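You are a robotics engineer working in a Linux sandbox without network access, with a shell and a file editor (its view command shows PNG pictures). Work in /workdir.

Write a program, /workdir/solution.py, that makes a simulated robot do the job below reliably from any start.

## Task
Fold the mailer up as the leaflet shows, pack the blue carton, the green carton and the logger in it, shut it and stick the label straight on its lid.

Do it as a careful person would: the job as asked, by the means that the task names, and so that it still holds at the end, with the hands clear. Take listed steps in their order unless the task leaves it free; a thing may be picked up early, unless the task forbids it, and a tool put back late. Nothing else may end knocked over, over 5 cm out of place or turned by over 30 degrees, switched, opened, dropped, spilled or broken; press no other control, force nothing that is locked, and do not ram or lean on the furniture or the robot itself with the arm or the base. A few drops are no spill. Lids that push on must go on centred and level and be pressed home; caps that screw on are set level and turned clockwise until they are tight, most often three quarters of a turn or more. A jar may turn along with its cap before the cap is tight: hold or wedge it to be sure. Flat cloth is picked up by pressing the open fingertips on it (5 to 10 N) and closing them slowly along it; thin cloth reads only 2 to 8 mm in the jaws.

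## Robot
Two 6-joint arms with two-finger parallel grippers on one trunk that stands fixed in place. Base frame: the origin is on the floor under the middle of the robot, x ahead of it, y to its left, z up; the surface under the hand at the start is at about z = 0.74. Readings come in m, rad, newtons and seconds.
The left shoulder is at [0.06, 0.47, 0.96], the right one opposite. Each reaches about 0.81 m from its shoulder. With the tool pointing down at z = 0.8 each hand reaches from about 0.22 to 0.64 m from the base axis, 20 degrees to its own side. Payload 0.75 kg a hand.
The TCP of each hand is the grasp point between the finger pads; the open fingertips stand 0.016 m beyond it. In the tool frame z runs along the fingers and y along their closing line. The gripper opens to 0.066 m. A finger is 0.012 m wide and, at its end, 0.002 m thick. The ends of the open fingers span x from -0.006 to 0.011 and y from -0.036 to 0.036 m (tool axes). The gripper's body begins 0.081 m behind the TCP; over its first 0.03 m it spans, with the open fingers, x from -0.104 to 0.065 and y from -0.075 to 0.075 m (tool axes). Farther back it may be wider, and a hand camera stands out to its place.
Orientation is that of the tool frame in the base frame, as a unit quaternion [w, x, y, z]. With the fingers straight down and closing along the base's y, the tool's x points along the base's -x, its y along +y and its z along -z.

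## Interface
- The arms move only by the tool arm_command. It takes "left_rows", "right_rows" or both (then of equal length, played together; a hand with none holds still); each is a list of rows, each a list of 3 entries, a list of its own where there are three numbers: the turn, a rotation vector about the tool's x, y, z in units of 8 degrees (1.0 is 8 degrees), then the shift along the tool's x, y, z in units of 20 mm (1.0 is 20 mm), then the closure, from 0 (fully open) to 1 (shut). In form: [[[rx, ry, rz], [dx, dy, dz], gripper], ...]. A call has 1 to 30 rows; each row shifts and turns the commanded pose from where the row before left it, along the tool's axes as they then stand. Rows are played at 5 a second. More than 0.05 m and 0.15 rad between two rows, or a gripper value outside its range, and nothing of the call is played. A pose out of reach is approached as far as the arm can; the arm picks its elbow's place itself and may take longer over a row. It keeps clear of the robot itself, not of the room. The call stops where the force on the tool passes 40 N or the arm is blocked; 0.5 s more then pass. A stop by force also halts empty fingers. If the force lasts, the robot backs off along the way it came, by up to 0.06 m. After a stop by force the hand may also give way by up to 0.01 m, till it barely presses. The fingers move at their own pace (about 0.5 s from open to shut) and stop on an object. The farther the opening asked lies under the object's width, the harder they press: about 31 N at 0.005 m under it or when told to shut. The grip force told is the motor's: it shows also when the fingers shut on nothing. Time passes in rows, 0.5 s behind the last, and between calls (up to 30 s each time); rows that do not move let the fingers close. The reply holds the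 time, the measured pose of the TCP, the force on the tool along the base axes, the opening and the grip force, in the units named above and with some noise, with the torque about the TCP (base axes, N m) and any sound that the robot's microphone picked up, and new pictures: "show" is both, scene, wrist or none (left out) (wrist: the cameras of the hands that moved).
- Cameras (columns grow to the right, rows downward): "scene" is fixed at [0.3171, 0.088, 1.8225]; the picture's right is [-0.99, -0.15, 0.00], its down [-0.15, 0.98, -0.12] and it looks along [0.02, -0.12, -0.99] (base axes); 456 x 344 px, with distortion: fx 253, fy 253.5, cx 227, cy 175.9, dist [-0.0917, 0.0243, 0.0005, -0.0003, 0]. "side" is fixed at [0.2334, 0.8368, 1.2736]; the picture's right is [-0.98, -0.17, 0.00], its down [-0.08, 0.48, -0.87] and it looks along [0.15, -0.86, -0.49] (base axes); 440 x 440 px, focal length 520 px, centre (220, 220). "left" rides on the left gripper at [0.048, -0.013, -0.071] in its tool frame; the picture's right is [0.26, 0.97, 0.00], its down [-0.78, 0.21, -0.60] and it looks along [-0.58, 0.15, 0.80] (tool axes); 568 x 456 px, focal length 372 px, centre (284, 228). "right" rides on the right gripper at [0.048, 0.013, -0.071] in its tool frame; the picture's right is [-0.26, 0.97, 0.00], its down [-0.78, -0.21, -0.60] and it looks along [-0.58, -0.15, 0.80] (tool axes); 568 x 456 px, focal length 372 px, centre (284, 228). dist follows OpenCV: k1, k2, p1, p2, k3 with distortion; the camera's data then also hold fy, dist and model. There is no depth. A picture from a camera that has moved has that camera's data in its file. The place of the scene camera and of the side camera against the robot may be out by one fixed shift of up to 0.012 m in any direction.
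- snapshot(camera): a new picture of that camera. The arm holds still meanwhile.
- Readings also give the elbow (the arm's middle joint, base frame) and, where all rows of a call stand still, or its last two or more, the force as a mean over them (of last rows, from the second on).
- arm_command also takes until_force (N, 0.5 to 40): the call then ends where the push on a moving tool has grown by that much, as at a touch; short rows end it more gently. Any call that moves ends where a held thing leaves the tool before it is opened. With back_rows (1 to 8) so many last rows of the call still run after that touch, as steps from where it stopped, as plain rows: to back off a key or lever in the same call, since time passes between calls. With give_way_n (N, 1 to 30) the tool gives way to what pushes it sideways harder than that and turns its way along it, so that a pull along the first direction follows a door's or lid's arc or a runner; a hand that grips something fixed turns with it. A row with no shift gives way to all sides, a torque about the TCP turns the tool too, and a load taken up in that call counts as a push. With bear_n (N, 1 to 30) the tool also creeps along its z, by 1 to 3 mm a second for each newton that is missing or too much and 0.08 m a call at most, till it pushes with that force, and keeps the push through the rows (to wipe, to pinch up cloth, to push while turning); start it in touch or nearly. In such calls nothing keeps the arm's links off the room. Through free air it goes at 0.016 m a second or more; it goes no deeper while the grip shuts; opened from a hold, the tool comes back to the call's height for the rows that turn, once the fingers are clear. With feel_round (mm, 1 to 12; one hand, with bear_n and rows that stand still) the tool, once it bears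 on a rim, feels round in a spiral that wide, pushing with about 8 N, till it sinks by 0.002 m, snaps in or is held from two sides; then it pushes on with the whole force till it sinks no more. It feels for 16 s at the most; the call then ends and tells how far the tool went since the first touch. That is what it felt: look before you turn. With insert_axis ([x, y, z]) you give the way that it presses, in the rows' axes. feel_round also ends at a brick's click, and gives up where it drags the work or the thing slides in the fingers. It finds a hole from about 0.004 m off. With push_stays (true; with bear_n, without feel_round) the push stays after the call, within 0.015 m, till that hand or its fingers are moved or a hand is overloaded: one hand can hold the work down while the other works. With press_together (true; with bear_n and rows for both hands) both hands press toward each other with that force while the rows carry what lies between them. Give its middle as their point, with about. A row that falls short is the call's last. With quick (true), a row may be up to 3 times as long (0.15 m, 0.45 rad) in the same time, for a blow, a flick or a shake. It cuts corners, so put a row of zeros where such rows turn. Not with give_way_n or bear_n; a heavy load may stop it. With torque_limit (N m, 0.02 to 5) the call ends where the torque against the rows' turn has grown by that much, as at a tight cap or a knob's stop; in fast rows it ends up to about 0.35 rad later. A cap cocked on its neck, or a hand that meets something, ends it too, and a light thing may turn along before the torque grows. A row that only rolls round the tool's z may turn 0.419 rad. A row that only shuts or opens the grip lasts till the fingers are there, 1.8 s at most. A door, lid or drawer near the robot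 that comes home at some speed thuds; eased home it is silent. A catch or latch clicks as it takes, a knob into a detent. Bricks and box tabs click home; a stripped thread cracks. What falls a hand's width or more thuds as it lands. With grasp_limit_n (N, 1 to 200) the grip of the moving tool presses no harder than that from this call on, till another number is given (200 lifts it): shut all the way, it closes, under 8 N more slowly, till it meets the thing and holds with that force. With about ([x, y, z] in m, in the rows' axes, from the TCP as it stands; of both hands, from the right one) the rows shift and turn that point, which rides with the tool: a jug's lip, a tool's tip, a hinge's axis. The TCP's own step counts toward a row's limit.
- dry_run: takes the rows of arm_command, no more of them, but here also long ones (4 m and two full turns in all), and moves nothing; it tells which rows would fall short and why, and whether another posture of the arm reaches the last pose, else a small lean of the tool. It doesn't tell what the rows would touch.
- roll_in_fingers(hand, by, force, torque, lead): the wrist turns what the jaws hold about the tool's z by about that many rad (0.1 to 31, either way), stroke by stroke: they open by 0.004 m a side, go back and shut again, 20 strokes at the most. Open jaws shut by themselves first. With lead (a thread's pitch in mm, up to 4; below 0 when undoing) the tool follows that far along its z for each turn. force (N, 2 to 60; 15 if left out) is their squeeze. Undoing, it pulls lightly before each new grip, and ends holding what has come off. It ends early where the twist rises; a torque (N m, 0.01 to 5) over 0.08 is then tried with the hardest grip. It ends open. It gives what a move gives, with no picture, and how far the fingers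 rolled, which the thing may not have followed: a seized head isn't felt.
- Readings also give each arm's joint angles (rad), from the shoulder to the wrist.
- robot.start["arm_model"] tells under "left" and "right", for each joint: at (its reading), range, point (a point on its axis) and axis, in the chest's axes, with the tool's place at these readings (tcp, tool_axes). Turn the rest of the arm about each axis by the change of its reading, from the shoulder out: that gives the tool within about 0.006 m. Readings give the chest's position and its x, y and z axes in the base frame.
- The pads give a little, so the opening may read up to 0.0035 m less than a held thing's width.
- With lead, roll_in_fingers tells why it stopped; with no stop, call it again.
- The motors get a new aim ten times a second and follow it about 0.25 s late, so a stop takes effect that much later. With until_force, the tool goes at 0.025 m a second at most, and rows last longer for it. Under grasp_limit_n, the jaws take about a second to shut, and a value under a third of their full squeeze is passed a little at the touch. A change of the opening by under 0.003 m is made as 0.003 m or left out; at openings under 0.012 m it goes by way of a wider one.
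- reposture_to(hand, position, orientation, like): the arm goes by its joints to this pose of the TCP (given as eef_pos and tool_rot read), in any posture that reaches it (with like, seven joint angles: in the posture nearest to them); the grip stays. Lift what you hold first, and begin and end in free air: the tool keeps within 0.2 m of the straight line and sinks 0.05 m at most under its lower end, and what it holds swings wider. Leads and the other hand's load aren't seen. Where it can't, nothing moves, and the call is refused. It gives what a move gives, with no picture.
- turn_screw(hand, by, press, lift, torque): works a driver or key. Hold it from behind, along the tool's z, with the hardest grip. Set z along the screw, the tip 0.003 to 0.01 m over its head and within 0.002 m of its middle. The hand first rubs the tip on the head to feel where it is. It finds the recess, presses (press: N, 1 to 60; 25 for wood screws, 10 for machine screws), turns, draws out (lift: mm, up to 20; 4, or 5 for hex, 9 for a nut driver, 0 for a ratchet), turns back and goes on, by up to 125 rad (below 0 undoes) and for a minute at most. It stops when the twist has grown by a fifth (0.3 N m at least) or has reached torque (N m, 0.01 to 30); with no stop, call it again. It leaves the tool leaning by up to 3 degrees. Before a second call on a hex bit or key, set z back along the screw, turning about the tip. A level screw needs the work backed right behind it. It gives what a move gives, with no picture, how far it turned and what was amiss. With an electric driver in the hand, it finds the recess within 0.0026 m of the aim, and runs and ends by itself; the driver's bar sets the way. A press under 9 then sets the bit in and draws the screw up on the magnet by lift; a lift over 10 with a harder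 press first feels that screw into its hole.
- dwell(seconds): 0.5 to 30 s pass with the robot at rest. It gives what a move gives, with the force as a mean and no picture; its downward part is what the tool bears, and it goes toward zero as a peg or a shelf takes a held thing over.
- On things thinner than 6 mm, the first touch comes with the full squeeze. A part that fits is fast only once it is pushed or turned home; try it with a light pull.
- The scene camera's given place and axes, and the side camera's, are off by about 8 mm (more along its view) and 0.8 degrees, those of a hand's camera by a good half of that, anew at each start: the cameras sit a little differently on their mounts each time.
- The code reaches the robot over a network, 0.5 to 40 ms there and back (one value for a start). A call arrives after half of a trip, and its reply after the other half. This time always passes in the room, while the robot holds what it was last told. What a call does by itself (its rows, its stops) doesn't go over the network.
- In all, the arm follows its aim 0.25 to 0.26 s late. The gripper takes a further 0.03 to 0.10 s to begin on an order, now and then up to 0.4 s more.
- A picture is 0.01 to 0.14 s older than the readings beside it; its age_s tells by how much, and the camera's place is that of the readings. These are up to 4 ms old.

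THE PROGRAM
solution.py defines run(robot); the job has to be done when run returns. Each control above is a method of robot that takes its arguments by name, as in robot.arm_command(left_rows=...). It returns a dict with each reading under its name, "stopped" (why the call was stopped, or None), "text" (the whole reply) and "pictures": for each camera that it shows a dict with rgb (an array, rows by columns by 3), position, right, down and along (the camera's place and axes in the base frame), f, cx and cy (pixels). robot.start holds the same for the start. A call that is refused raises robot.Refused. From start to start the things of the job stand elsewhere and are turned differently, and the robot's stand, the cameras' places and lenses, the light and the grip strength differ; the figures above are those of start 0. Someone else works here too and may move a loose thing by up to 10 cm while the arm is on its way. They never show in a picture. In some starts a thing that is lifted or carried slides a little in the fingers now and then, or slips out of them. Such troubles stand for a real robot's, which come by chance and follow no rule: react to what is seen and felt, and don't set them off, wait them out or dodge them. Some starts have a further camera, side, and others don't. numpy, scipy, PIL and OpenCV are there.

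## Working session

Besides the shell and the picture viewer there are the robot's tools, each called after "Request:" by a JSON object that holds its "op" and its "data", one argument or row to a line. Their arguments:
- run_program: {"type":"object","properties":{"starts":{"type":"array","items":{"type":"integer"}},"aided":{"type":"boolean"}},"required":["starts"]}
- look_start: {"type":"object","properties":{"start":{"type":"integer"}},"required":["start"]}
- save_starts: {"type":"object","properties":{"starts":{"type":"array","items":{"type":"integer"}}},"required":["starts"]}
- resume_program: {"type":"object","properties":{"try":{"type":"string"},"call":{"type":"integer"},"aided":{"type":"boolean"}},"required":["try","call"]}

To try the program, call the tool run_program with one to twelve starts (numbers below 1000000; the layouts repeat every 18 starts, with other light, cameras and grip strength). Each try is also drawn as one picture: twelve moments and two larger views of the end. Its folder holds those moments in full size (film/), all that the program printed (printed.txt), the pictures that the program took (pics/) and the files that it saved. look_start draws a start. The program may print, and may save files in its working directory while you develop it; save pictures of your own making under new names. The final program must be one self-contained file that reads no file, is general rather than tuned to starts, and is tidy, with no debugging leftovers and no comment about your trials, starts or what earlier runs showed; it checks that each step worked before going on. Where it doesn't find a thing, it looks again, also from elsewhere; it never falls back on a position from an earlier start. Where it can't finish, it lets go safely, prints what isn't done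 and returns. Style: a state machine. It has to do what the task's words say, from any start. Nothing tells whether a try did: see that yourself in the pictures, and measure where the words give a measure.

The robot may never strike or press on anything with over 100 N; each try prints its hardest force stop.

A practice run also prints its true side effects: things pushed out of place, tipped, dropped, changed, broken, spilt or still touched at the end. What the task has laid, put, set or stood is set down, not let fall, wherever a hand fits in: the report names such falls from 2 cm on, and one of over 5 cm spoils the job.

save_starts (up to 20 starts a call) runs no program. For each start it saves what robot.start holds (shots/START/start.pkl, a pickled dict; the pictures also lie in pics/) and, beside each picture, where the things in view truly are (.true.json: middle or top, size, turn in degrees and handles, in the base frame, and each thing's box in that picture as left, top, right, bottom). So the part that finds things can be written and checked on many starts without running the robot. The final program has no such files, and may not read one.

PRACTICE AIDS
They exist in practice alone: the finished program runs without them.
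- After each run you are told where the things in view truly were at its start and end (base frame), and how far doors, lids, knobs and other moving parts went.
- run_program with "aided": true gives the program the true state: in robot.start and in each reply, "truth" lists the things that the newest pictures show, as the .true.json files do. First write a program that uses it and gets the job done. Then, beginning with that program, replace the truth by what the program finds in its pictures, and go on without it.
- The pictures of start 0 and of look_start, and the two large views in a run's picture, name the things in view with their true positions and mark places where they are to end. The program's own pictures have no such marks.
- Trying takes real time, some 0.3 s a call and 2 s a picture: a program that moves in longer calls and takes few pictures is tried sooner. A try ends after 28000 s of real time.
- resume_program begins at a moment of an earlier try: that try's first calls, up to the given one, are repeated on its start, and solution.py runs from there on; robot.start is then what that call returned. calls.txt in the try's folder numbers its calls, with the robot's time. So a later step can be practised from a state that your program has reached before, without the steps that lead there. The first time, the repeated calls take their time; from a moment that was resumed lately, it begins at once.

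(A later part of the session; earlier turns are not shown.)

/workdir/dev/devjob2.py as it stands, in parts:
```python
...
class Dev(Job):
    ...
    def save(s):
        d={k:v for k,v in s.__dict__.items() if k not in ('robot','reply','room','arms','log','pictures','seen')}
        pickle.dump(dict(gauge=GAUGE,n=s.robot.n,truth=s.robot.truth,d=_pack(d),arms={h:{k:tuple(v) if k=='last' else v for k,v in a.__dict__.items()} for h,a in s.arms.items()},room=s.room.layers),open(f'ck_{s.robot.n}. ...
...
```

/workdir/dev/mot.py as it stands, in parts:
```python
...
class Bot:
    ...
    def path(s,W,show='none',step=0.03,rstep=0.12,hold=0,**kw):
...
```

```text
truly, at the start (base frame, m): mailer middle [0.339, 0.022, 0.741], turned -69.0 degrees; blue carton middle [0.332, 0.457, 0.763], turned 11.0 degrees; mailer inside top [0.342, 0.024, 0.743], turned -69.0 degrees; green carton middle [0.346, 0.384, 0.758], turned 11.0 degrees; logger middle [0.36, 0.313, 0.757], turned 11.0 degrees; label middle [0.392, -0.294, 0.815], turned -119.0 degrees; mailer right outer wall middle [0.382, -0.093, 0.741], turned to -0.0 degrees (shut 90.0, open 0.0); mailer right front ear middle [0.305, -0.115, 0.741], turned to -0.0 degrees (shut 90.0, open 0.0); mailer right wall top middle [0.393, -0.122, 0.741], turned to 0.0 degrees (shut 90.0, open 0.0); mailer front wall middle [0.263, -0.007, 0.741], turned to 0.0 degrees (shut 90.0, open 0.0); sample board middle [0.346, 0.384, 0.744], turned 11.0 degrees; mailer right back ear middle [0.455, -0.058, 0.741], turned to 0.0 degrees (shut 90.0, open 0.0); mailer back wall middle [0.415, 0.051, 0.741], turned to -0.0 degrees (shut 90.0, open 0.0); mailer right inner wall middle [0.404, -0.15, 0.741], turned to 0.0 degrees (shut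 90.0, open 0.0); mailer right lid wing middle [0.528, -0.018, 0.741], turned to 0.0 degrees (shut 90.0, open 0.0); mailer lid middle [0.49, 0.079, 0.741], turned to -0.0 degrees (shut 90.0, open 0.0)
truly, at the end (base frame, m): mailer middle [0.4, 0.069, 0.741], turned -70.0 degrees; blue carton middle [0.383, 0.124, 0.758], turned -161.0 degrees; mailer inside top [0.404, 0.071, 0.743], turned -70.0 degrees; green carton middle [0.42, 0.019, 0.753], turned -160.0 degrees; logger middle [0.403, 0.068, 0.752], turned -160.0 degrees; label middle [0.408, 0.053, 0.796], turned -71.0 degrees; mailer left wall top middle [0.368, 0.157, 0.797], turned to 80.3 degrees (shut 90.0, open 0.0); mailer left front ear middle [0.339, 0.146, 0.768], turned to 89.5 degrees (shut 90.0, open 0.0); mailer left outer wall middle [0.367, 0.16, 0.769], turned to 89.6 degrees (shut 90.0, open 0.0); mailer left lid wing middle [0.371, 0.149, 0.774], turned to 88.9 degrees (shut 90.0, open 0.0); mailer left inner wall middle [0.369, 0.153, 0.771], turned to 98.8 degrees (shut 90.0, open 0.0); mailer left back ear middle [0.396, 0.167, 0.767], turned to 89.5 degrees (shut 90.0, open 0.0); mailer front wall middle [0.349, 0.051, 0.769], turned to 89.3 degrees (shut 90.0, open 0.0); sample board middle [0.346, 0.384, 0.744], turned 11.0 degrees; mailer tuck flap middle [0.352, 0.052, 0.768], turned to 88.1 degrees (shut 90.0, open 0.0); mailer lid middle [0.4, 0.07, 0.794], turned to 91.4 degrees (shut 90.0, open 0.0)
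truly, parts that move: mailer right outer wall turns from 90 (shut) to 0 (open) degrees: -0 at the start, -0.2 to 90.4 on the way, 89.6 at the end; mailer right front ear turns from 90 (shut) to 0 (open) degrees: -0 at the start, -0 to 140.6 on the way, 89.5 at the end; mailer right wall top turns from 90 (shut) to 0 (open) degrees: 0 at the start, 0 to 98.9 on the way, 80.5 at the end; mailer front wall turns from 90 (shut) to 0 (open) degrees: 0 at the start, 0 to 132 on the way, 89.3 at the end; mailer right back ear turns from 90 (shut) to 0 (open) degrees: 0 at the start, -1.1 to 134.2 on the way, 89.5 at the end; mailer back wall turns from 90 (shut) to 0 (open) degrees: -0 at the start, -0.1 to 91.3 on the way, 91.1 at the end; mailer right inner wall turns from 90 (shut) to 0 (open) degrees: 0 at the start, 0 to 110.9 on the way, 98.6 at the end; mailer right lid wing turns from 90 (shut) to 0 (open) degrees: 0 at the start, 0 to 144.8 on the way, 88.9 at the end
the mailer is folded, packed, shut and labelled

start 141: the program ran to its end; ended at 1170 s after 650 calls; force stops 0; side effects: none; picture: runs/134_start141/film.png
truly, at the start (base frame, m): mailer middle [0.28, -0.017, 0.741], turned -74.0 degrees; blue carton middle [0.365, 0.426, 0.763], turned -43.0 degrees; mailer inside top [0.284, -0.016, 0.743], turned -74.0 degrees; green carton middle [0.314, 0.371, 0.758], turned -43.0 degrees; logger middle [0.265, 0.319, 0.757], turned -43.0 degrees; label middle [0.301, -0.357, 0.815], turned -89.0 degrees; sample board middle [0.314, 0.371, 0.744], turned -43.0 degrees; mailer back wall middle [0.359, 0.005, 0.741], turned to -0.0 degrees (shut 90.0, open 0.0); mailer front wall middle [0.202, -0.039, 0.741], turned to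 0.0 degrees (shut 90.0, open 0.0); mailer left lid wing middle [0.408, 0.128, 0.741], turned to 0.0 degrees (shut 90.0, open 0.0); mailer right outer wall middle [0.314, -0.136, 0.741], turned to -0.0 degrees (shut 90.0, open 0.0); mailer left outer wall middle [0.247, 0.102, 0.741], turned to -0.0 degrees (shut 90.0, open 0.0); mailer right back ear middle [0.389, -0.107, 0.741], turned to 0.0 degrees (shut 90.0, open 0.0); mailer right front ear middle [0.235, -0.15, 0.741], turned to -0.0 degrees (shut 90.0, open 0.0); mailer left back ear middle [0.326, 0.117, 0.741], turned to 0.0 degrees (shut 90.0, open 0.0); mailer left front ear middle [0.171, 0.073, 0.741], turned to -0.0 degrees (shut 90.0, open 0.0)
truly, at the end (base frame, m): mailer middle [0.4, 0.059, 0.741], turned -70.0 degrees; blue carton middle [0.38, 0.112, 0.758], turned -161.0 degrees; mailer inside top [0.404, 0.06, 0.743], turned -70.0 degrees; green carton middle [0.416, 0.008, 0.753], turned -162.0 degrees; logger middle [0.402, 0.058, 0.752], turned -159.0 degrees; label middle [0.408, 0.042, 0.797], turned -70.0 degrees; mailer left wall top middle [0.368, 0.146, 0.797], turned to 80.6 degrees (shut 90.0, open 0.0); mailer left front ear middle [0.339, 0.135, 0.768], turned to 89.5 degrees (shut 90.0, open 0.0); label feeder middle [0.339, -0.356, 0.777], turned -89.0 degrees; mailer left outer wall middle [0.367, 0.149, 0.769], turned to 89.6 degrees (shut 90.0, open 0.0); mailer left lid wing middle [0.371, 0.139, 0.774], turned to 88.9 degrees (shut 90.0, open 0.0); mailer left inner wall middle [0.369, 0.142, 0.771], turned to 98.5 degrees (shut 90.0, open 0.0); sample board middle [0.314, 0.371, 0.744], turned -43.0 degrees; mailer left back ear middle [0.396, 0.156, 0.767], turned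 to 89.5 degrees (shut 90.0, open 0.0); mailer front wall middle [0.349, 0.04, 0.769], turned to 89.3 degrees (shut 90.0, open 0.0); mailer tuck flap middle [0.352, 0.041, 0.768], turned to 88.1 degrees (shut 90.0, open 0.0)
truly, parts that move: mailer back wall turns from 90 (shut) to 0 (open) degrees: -0 at the start, -0 to 91.3 on the way, 91.1 at the end; mailer front wall turns from 90 (shut) to 0 (open) degrees: 0 at the start, 0 to 125.6 on the way, 89.3 at the end; mailer left lid wing turns from 90 (shut) to 0 (open) degrees: 0 at the start, 0 to 145.1 on the way, 88.9 at the end; mailer right outer wall turns from 90 (shut) to 0 (open) degrees: -0 at the start, -0.2 to 90.5 on the way, 89.6 at the end; mailer left outer wall turns from 90 (shut) to 0 (open) degrees: -0 at the start, -1.7 to 90.5 on the way, 89.6 at the end; mailer right back ear turns from 90 (shut) to 0 (open) degrees: 0 at the start, -1.4 to 133.9 on the way, 89.5 at the end; mailer right front ear turns from 90 (shut) to 0 (open) degrees: -0 at the start, -0 to 138.9 on the way, 89.5 at the end; mailer left back ear turns from 90 (shut) to 0 (open) degrees: 0 at the start, -1.6 to 134.4 on the way, 89.5 at the end
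the mailer is folded, packed, shut and labelled

start 142: the program ran to its end; ended at 1152 s after 655 calls; force stops 0; side effects: none; picture: runs/134_start142/film.png
truly, at the start (base frame, m): mailer middle [0.319, -0.008, 0.741], turned -102.0 degrees; blue carton middle [0.329, 0.358, 0.763], turned 71.0 degrees; mailer inside top [0.323, -0.009, 0.743], turned -102.0 degrees; green carton middle [0.4, 0.334, 0.758], turned 71.0 degrees; logger middle [0.468, 0.311, 0.757], turned 71.0 degrees; label middle [0.363, -0.378, 0.815], turned -87.0 degrees; mailer right outer wall middle [0.293, -0.129, 0.741], turned to -0.0 degrees (shut 90.0, open 0.0); mailer front wall middle [0.24, 0.009, 0.741], turned to 0.0 degrees (shut 90.0, open 0.0); mailer right front ear middle [0.216, -0.105, 0.741], turned to -0.0 degrees (shut 90.0, open 0.0); mailer right wall top middle [0.286, -0.159, 0.741], turned to 0.0 degrees (shut 90.0, open 0.0); sample board middle [0.4, 0.334, 0.744], turned 71.0 degrees; mailer back wall middle [0.399, -0.026, 0.741], turned to -0.0 degrees (shut 90.0, open 0.0); mailer right back ear middle [0.373, -0.139, 0.741], turned to 0.0 degrees (shut 90.0, open 0.0); mailer right inner wall middle [0.28, -0.189, 0.741], turned to 0.0 degrees (shut 90.0, open 0.0); mailer left outer wall middle [0.345, 0.112, 0.741], turned to -0.0 degrees (shut 90.0, open 0.0); mailer left front ear middle [0.266, 0.122, 0.741], turned to -0.0 degrees (shut 90.0, open 0.0)
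truly, at the end (base frame, m): mailer middle [0.4, 0.071, 0.741], turned -70.0 degrees; blue carton middle [0.382, 0.125, 0.758], turned 19.0 degrees; mailer inside top [0.403, 0.073, 0.743], turned -70.0 degrees; green carton middle [0.419, 0.023, 0.753], turned 20.0 degrees; logger middle [0.402, 0.07, 0.752], turned 20.0 degrees; label middle [0.408, 0.052, 0.797], turned -70.0 degrees; mailer left wall top middle [0.367, 0.158, 0.797], turned to 79.9 degrees (shut 90.0, open 0.0); mailer left front ear middle [0.339, 0.148, 0.768], turned to 89.5 degrees (shut 90.0, open 0.0); mailer left outer wall middle [0.366, 0.161, 0.769], turned to 89.6 degrees (shut 90.0, open 0.0); mailer left lid wing middle [0.371, 0.151, 0.774], turned to 88.9 degrees (shut 90.0, open 0.0); mailer left inner wall middle [0.369, 0.155, 0.771], turned to 99.2 degrees (shut 90.0, open 0.0); mailer left back ear middle [0.395, 0.169, 0.767], turned to 89.5 degrees (shut 90.0, open 0.0); mailer front wall middle [0.349, 0.053, 0.769], turned to 89.3 degrees (shut 90.0, open 0.0); mailer tuck flap middle [0.352, 0.054, 0.768], turned to 88.1 degrees (shut 90.0, open 0.0); mailer lid middle [0.4, 0.072, 0.794], turned to 91.4 degrees (shut 90.0, open 0.0); label feeder middle [0.401, -0.376, 0.777], turned -87.0 degrees
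truly, parts that move: mailer right outer wall turns from 90 (shut) to 0 (open) degrees: -0 at the start, -0.2 to 90.5 on the way, 89.6 at the end; mailer front wall turns from 90 (shut) to 0 (open) degrees: 0 at the start, 0 to 129.4 on the way, 89.3 at the end; mailer right front ear turns from 90 (shut) to 0 (open) degrees: -0 at the start, -0 to 141.3 on the way, 89.5 at the end; mailer right wall top turns from 90 (shut) to 0 (open) degrees: 0 at the start, 0 to 98.4 on the way, 80.4 at the end; mailer back wall turns from 90 (shut) to 0 (open) degrees: -0 at the start, -0.1 to 91.2 on the way, 91.1 at the end; mailer right back ear turns from 90 (shut) to 0 (open) degrees: 0 at the start, -1.4 to 132.6 on the way, 89.5 at the end; mailer right inner wall turns from 90 (shut) to 0 (open) degrees: 0 at the start, -0.3 to 106.6 on the way, 98.7 at the end; mailer left outer wall turns from 90 (shut) to 0 (open) degrees: -0 at the start, -1.5 to 90.5 on the way, 89.6 at the end
the mailer is folded, packed, shut and labelled
```

```bash
cd /workdir && cmp solution.py dev/final_133.py && echo same && wc -l solution.py && ls runs | tail -15 && ls runs/134_start142 runs/134_start142/film
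```

```text
same
2097 solution.py
132_start129
132_start130
132_start131
134_start126
134_start132
134_start133
134_start134
134_start135
134_start136
134_start137
134_start138
134_start139
134_start140
134_start141
134_start142
runs/134_start142:
calls.txt
film
film.png
pics
printed.txt
solution.py

runs/134_start142/film:
00_0s.png
01_94s.png
02_199s.png
03_410s.png
04_527s.png
05_637s.png
06_679s.png
07_767s.png
08_826s.png
09_993s.png
10_1072s.png
11_1152s.png
```

```bash
cd /workdir && python3 -c "
from PIL import Image, ImageDraw
import glob,os
ds=sorted(glob.glob('runs/134_start*'))
ims=[]
for d in ds:
    f=sorted(glob.glob(d+'/film/*.png'))[-1]
    im=Image.open(f).convert('RGB')
    print(d,f,im.size)
    ImageDraw.Draw(im).text((4,4),os.path.basename(d),fill=(255,255,0))
    ims.append(im)
w,h=ims[0].size
s=min(1,480/w)
w2,h2=int(w*s),int(h*s)
S=Image.new('RGB',(w2*4,h2*3))
for i,im in enumerate(ims):
    S.paste(im.resize((w2,h2)),((i%4)*w2,(i//4)*h2))
S.save('/workdir/dev/end134.png')
"; for d in runs/134_start*; do cmp $d/solution.py solution.py; echo "$d: $(tail -2 $d/printed.txt | tr '\n' '|')"; done
```

```text
runs/134_start126 runs/134_start126/film/11_1144s.png (640, 400)
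runs/134_start132 runs/134_start132/film/11_1152s.png (640, 400)
runs/134_start133 runs/134_start133/film/11_1133s.png (640, 400)
runs/134_start134 runs/134_start134/film/11_1177s.png (640, 400)
runs/134_start135 runs/134_start135/film/11_1140s.png (640, 400)
runs/134_start136 runs/134_start136/film/11_1181s.png (640, 400)
runs/134_start137 runs/134_start137/film/11_1235s.png (640, 400)
runs/134_start138 runs/134_start138/film/11_1118s.png (640, 400)
runs/134_start139 runs/134_start139/film/11_1153s.png (640, 400)
runs/134_start140 runs/134_start140/film/11_1101s.png (640, 400)
runs/134_start141 runs/134_start141/film/11_1170s.png (640, 400)
runs/134_start142 runs/134_start142/film/11_1152s.png (640, 400)
runs/134_start126: the mailer is folded, packed, shut and labelled|
runs/134_start132: the mailer is folded, packed, shut and labelled|
runs/134_start133: the mailer is folded, packed, shut and labelled|
runs/134_start134: moving the mailer: a move was stopped|the mailer is folded, packed, shut and labelled|
runs/134_start135: the mailer is folded, packed, shut and labelled|
runs/134_start136: the mailer is folded, packed, shut and labelled|
runs/134_start137: pry the tuck flap: attempt 3|the mailer is folded, packed, shut and labelled|
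runs/134_start138: the mailer is folded, packed, shut and labelled|
runs/134_start139: pry the front wall: attempt 2|the mailer is folded, packed, shut and labelled|
runs/134_start140: the mailer is folded, packed, shut and labelled|
runs/134_start141: the mailer is folded, packed, shut and labelled|
runs/134_start142: the mailer is folded, packed, shut and labelled|
```

View /workdir/runs/134_start142/film.png

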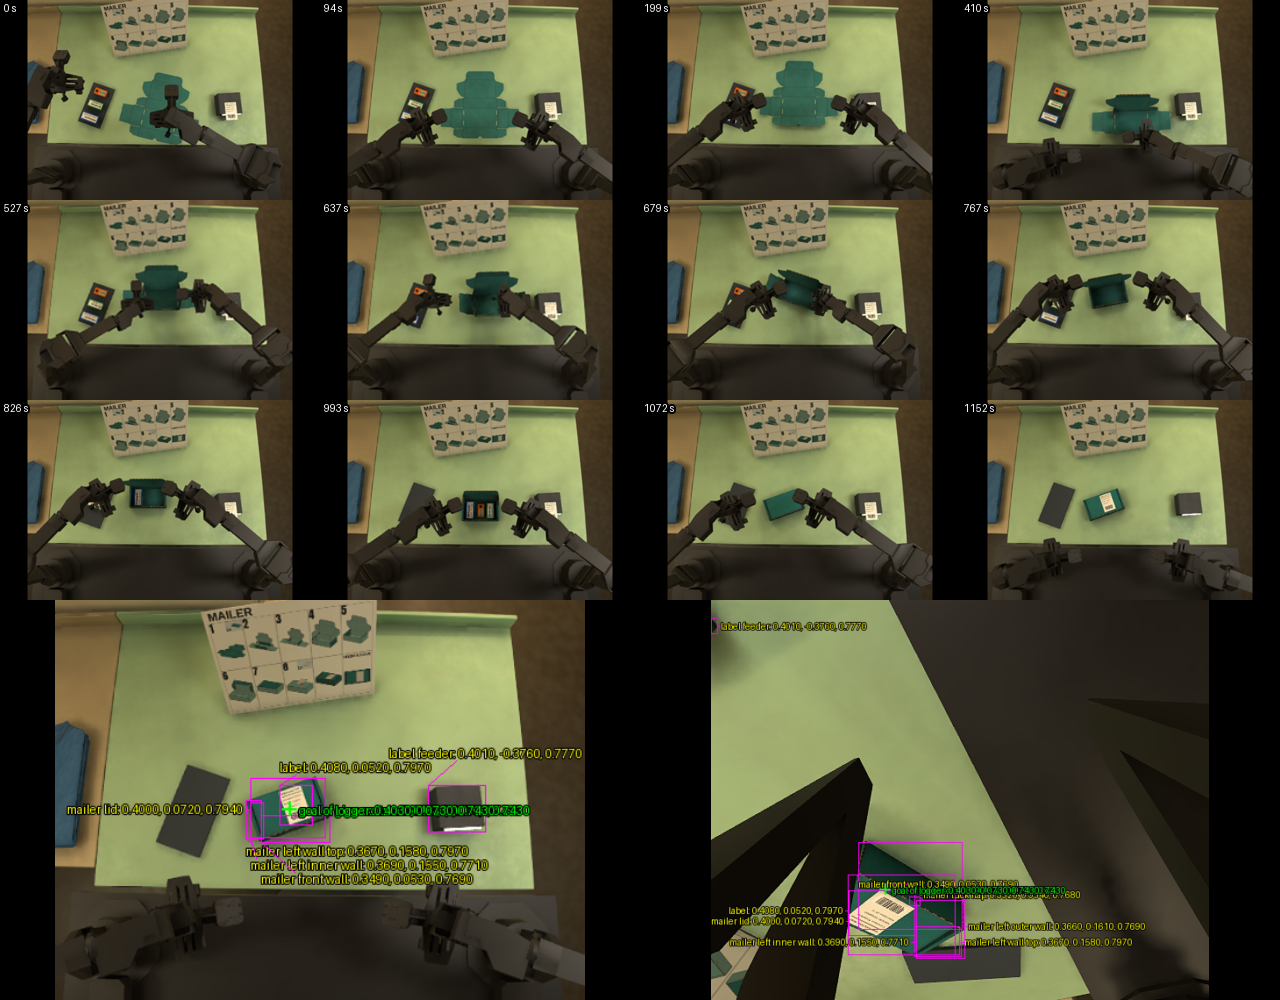

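View /workdir/dev/end134.png

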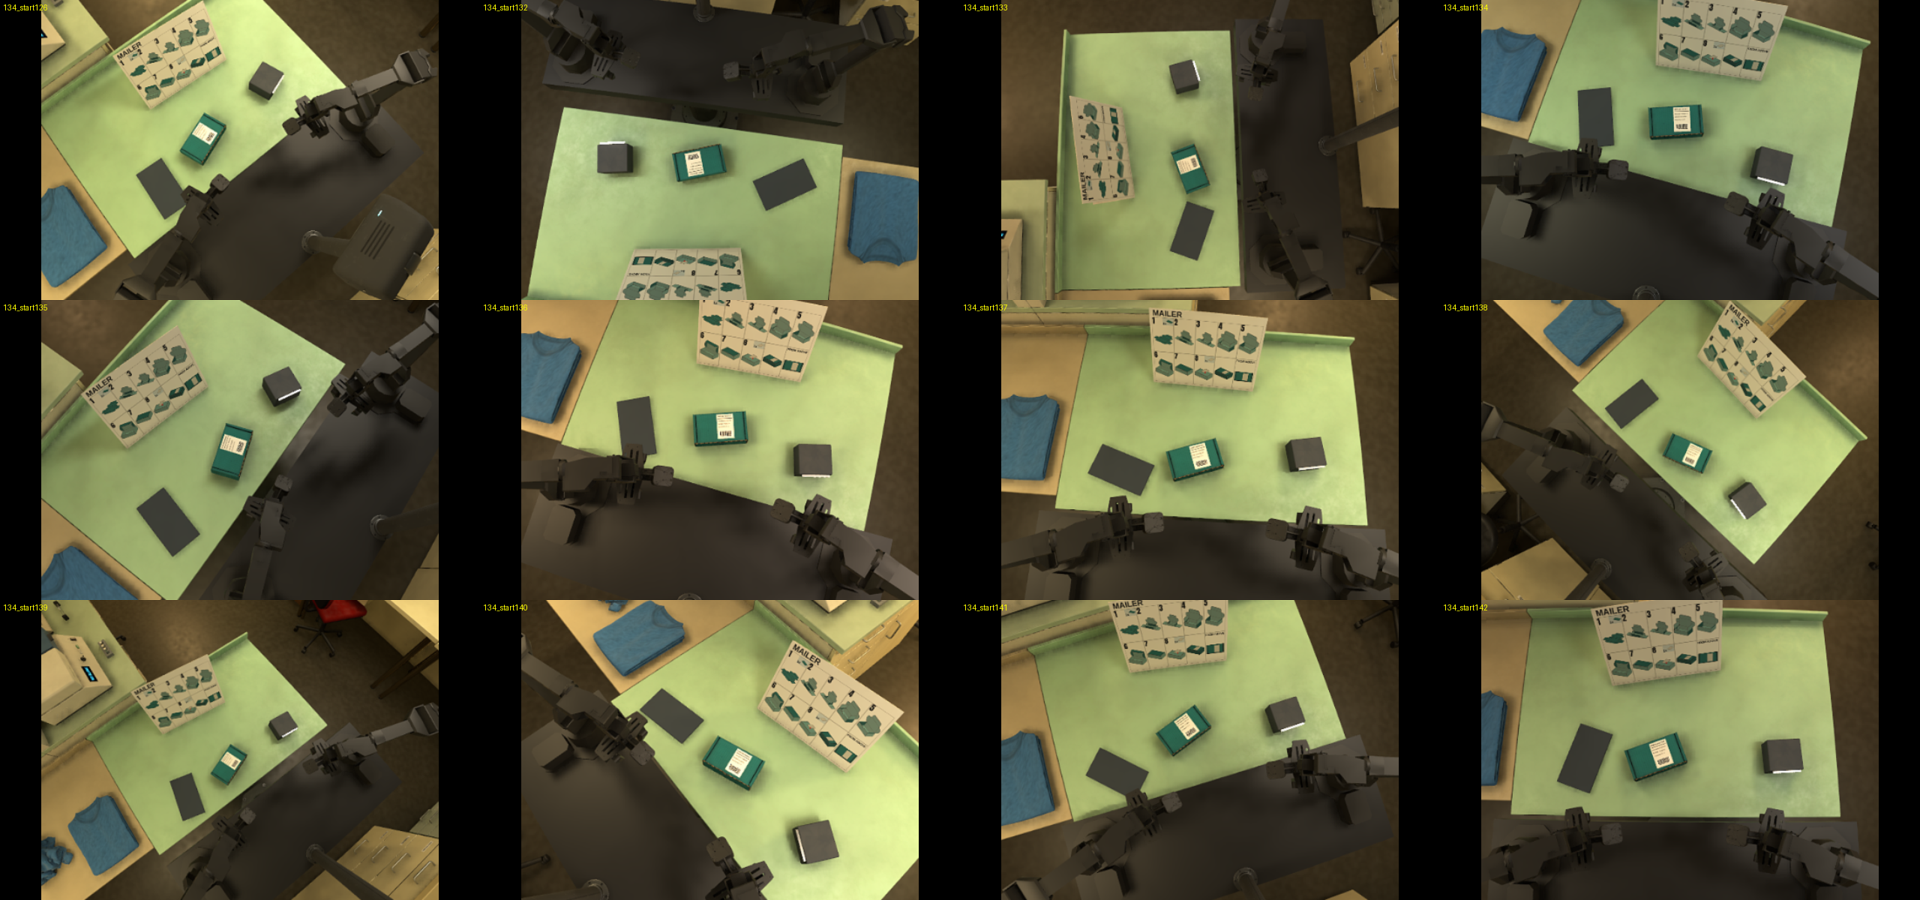

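```bash
cd /workdir && grep -nE "open\(|imwrite|\.save\(|pickle|truth|np\.load|imread|^import|^from" solution.py; echo ---; grep -niE "start [0-9]|trial|earlier run|debug|TODO" solution.py; echo ---; sed -n 1,40p solution.py; echo ...; tail -70 solution.py
```

```text
6:import re
7:from collections import namedtuple
8:from functools import partial
10:import cv2
11:import numpy as np
12:from scipy.optimize import least_squares
13:from scipy.spatial.transform import Rotation
---
---
"""Fold a mailer from its flat blank, pack two cartons and a logger, shut it and stick a label on its lid.

The job is a chain of states (see Job.states). For each, the robot moves the mailer to where the act is within
reach, acts, measures the result in new pictures, and repeats the act till the state's goal is seen to hold.
"""
import re
from collections import namedtuple
from functools import partial

import cv2
import numpy as np
from scipy.optimize import least_squares
from scipy.spatial.transform import Rotation

HANDS = ('left', 'right')
SIDE = {'left': 1, 'right': -1}
OTHER = {'left': 'right', 'right': 'left'}
X, Y, Z = np.eye(3)
DOWN = np.diag([-1.0, 1.0, -1.0])
TABLE = 0.74
TABLE_TINT = np.array([0.92, 1, 0.625])
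CARD = 0.0028
OPEN = 0.066
TIP = 0.016
CELL = 0.005
FIRST_CELL = np.array([0.15, -0.6])

ITEMS = {'blue carton': (92, 44, 30), 'green carton': (82, 40, 20), 'logger': (70, 36, 18)}     # sizes in mm
BOARD = (130, 230, 8)
LABEL = (90, 60, 0.1)
FEEDER, FEEDER_AT = (118, 120, 75), (38, 0, -37.5)     # its middle as seen from the label

Thing = namedtuple('Thing', 'p R')


class Setback(Exception):
    """An attempt at a step has to be broken off."""


class Trouble(Exception):
...
        bent = [{'tuck': 52, 'lid': -10}]
        bent += [{'lid': a, 'tuck': b} for a in range(-24, 25, 8) for b in range(10, 91, 10)]
        shut = [{'lid': 90, 'tuck': 88, 'left wing': 89, 'right wing': 89}]
        shut += [{'lid': a, 'tuck': b} for a in range(-20, 76, 7) for b in (40, 55, 70, 85)]
        return [
            State('survey the table', [self.survey], lambda: self.room is not None),
            *(pry(f'pry the {hand} side flap', [partial(self.pry, hand + ' inner', hand)], hand + ' inner')
              for hand in HANDS),
            pry('pry the front wall', either(self.pry, 'front'), 'front'),
            bend('raise the front wall', either(self.raise_front), 'front', 68, 76),
            pry('pry the tuck flap', either(self.pry, 'tuck'), 'tuck'),
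            bend('raise the back wall', either(self.raise_back), 'back', 68, 77),
            *(bend(f'fold the {hand} {wall} ear in', [partial(self.fold_ear, wall, hand)], f'{hand} {wall} ear', 70, 79)
              for hand in HANDS for wall in ('back', 'front')),
            *(bend(f'raise the {hand} side wall', [partial(self.raise_side, hand)], hand + ' outer', 28, 43)
              for hand in HANDS[::-1]),
            *roll('left', True), *roll('right', False),
            *(State(f'pack the {name}', [partial(self.pack, name)], partial(self.packed, name), tries=5)
              for name in ITEMS),
            *(bend(f'fold the {hand} wing in', [partial(self.fold_wing, hand)], hand + ' wing', 76, 85)
              for hand in HANDS),
            bend('bend the tuck flap', either(self.fold_tuck), 'tuck', 42, 52)._replace(outcomes=bent),
            State('shut the lid', either(self.shut_lid), lambda: self.angles['lid'] > 85, shut, 7, self.stick_label),
            State('stick the label on', [self.stick_label], self.labelled, tries=5),
            State('smooth the label', either(self.smooth_label), lambda: self.labelled() and self.smoothed, tries=2)]

    def achieve(self, state):
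        """Act and look, till the state's goal is seen to hold."""
        self.attempt = 0
        while not state.done():
            if self.attempt == state.tries:
                raise Trouble(f'it did not work in {state.tries} attempts')
            if self.attempt:
                print(f'{state.name}: attempt {self.attempt + 1}')
            outcomes = [{}, *state.outcomes]
            try:
                (self.bring(state.acts, state.later) if self.room else state.acts[0])()
                outcomes = state.outcomes
            except Setback as setback:
                print(f'{state.name}: {setback}')
                self.back_off()
            if self.room:
                self.inspect(state.outcomes[:1] if state.audible and self.clicks else outcomes)
            self.attempt += 1

    def work_through(self):
        """Go through the states in order; return the names of those that are not done."""
        states = self.states()
        for k, state in enumerate(states):
            try:
                self.achieve(state)
            except Exception as trouble:
                print(f'could not {state.name}: {trouble}')
                return [state.name for state in states[k:]]
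        return []

    def finish(self):
        """Let go of everything and draw the hands back."""
        for step in (self.back_off, self.put_back, lambda: self.fly({hand: aside(hand) for hand in HANDS})):
            try:
                step()
            except Setback as trouble:
                print(f'while drawing back: {trouble}')


def run(robot):
    job = Job(robot)
    undone = job.work_through()
    job.finish()
    print('not done: ' + '; '.join(undone) if undone else 'the mailer is folded, packed, shut and labelled')
```

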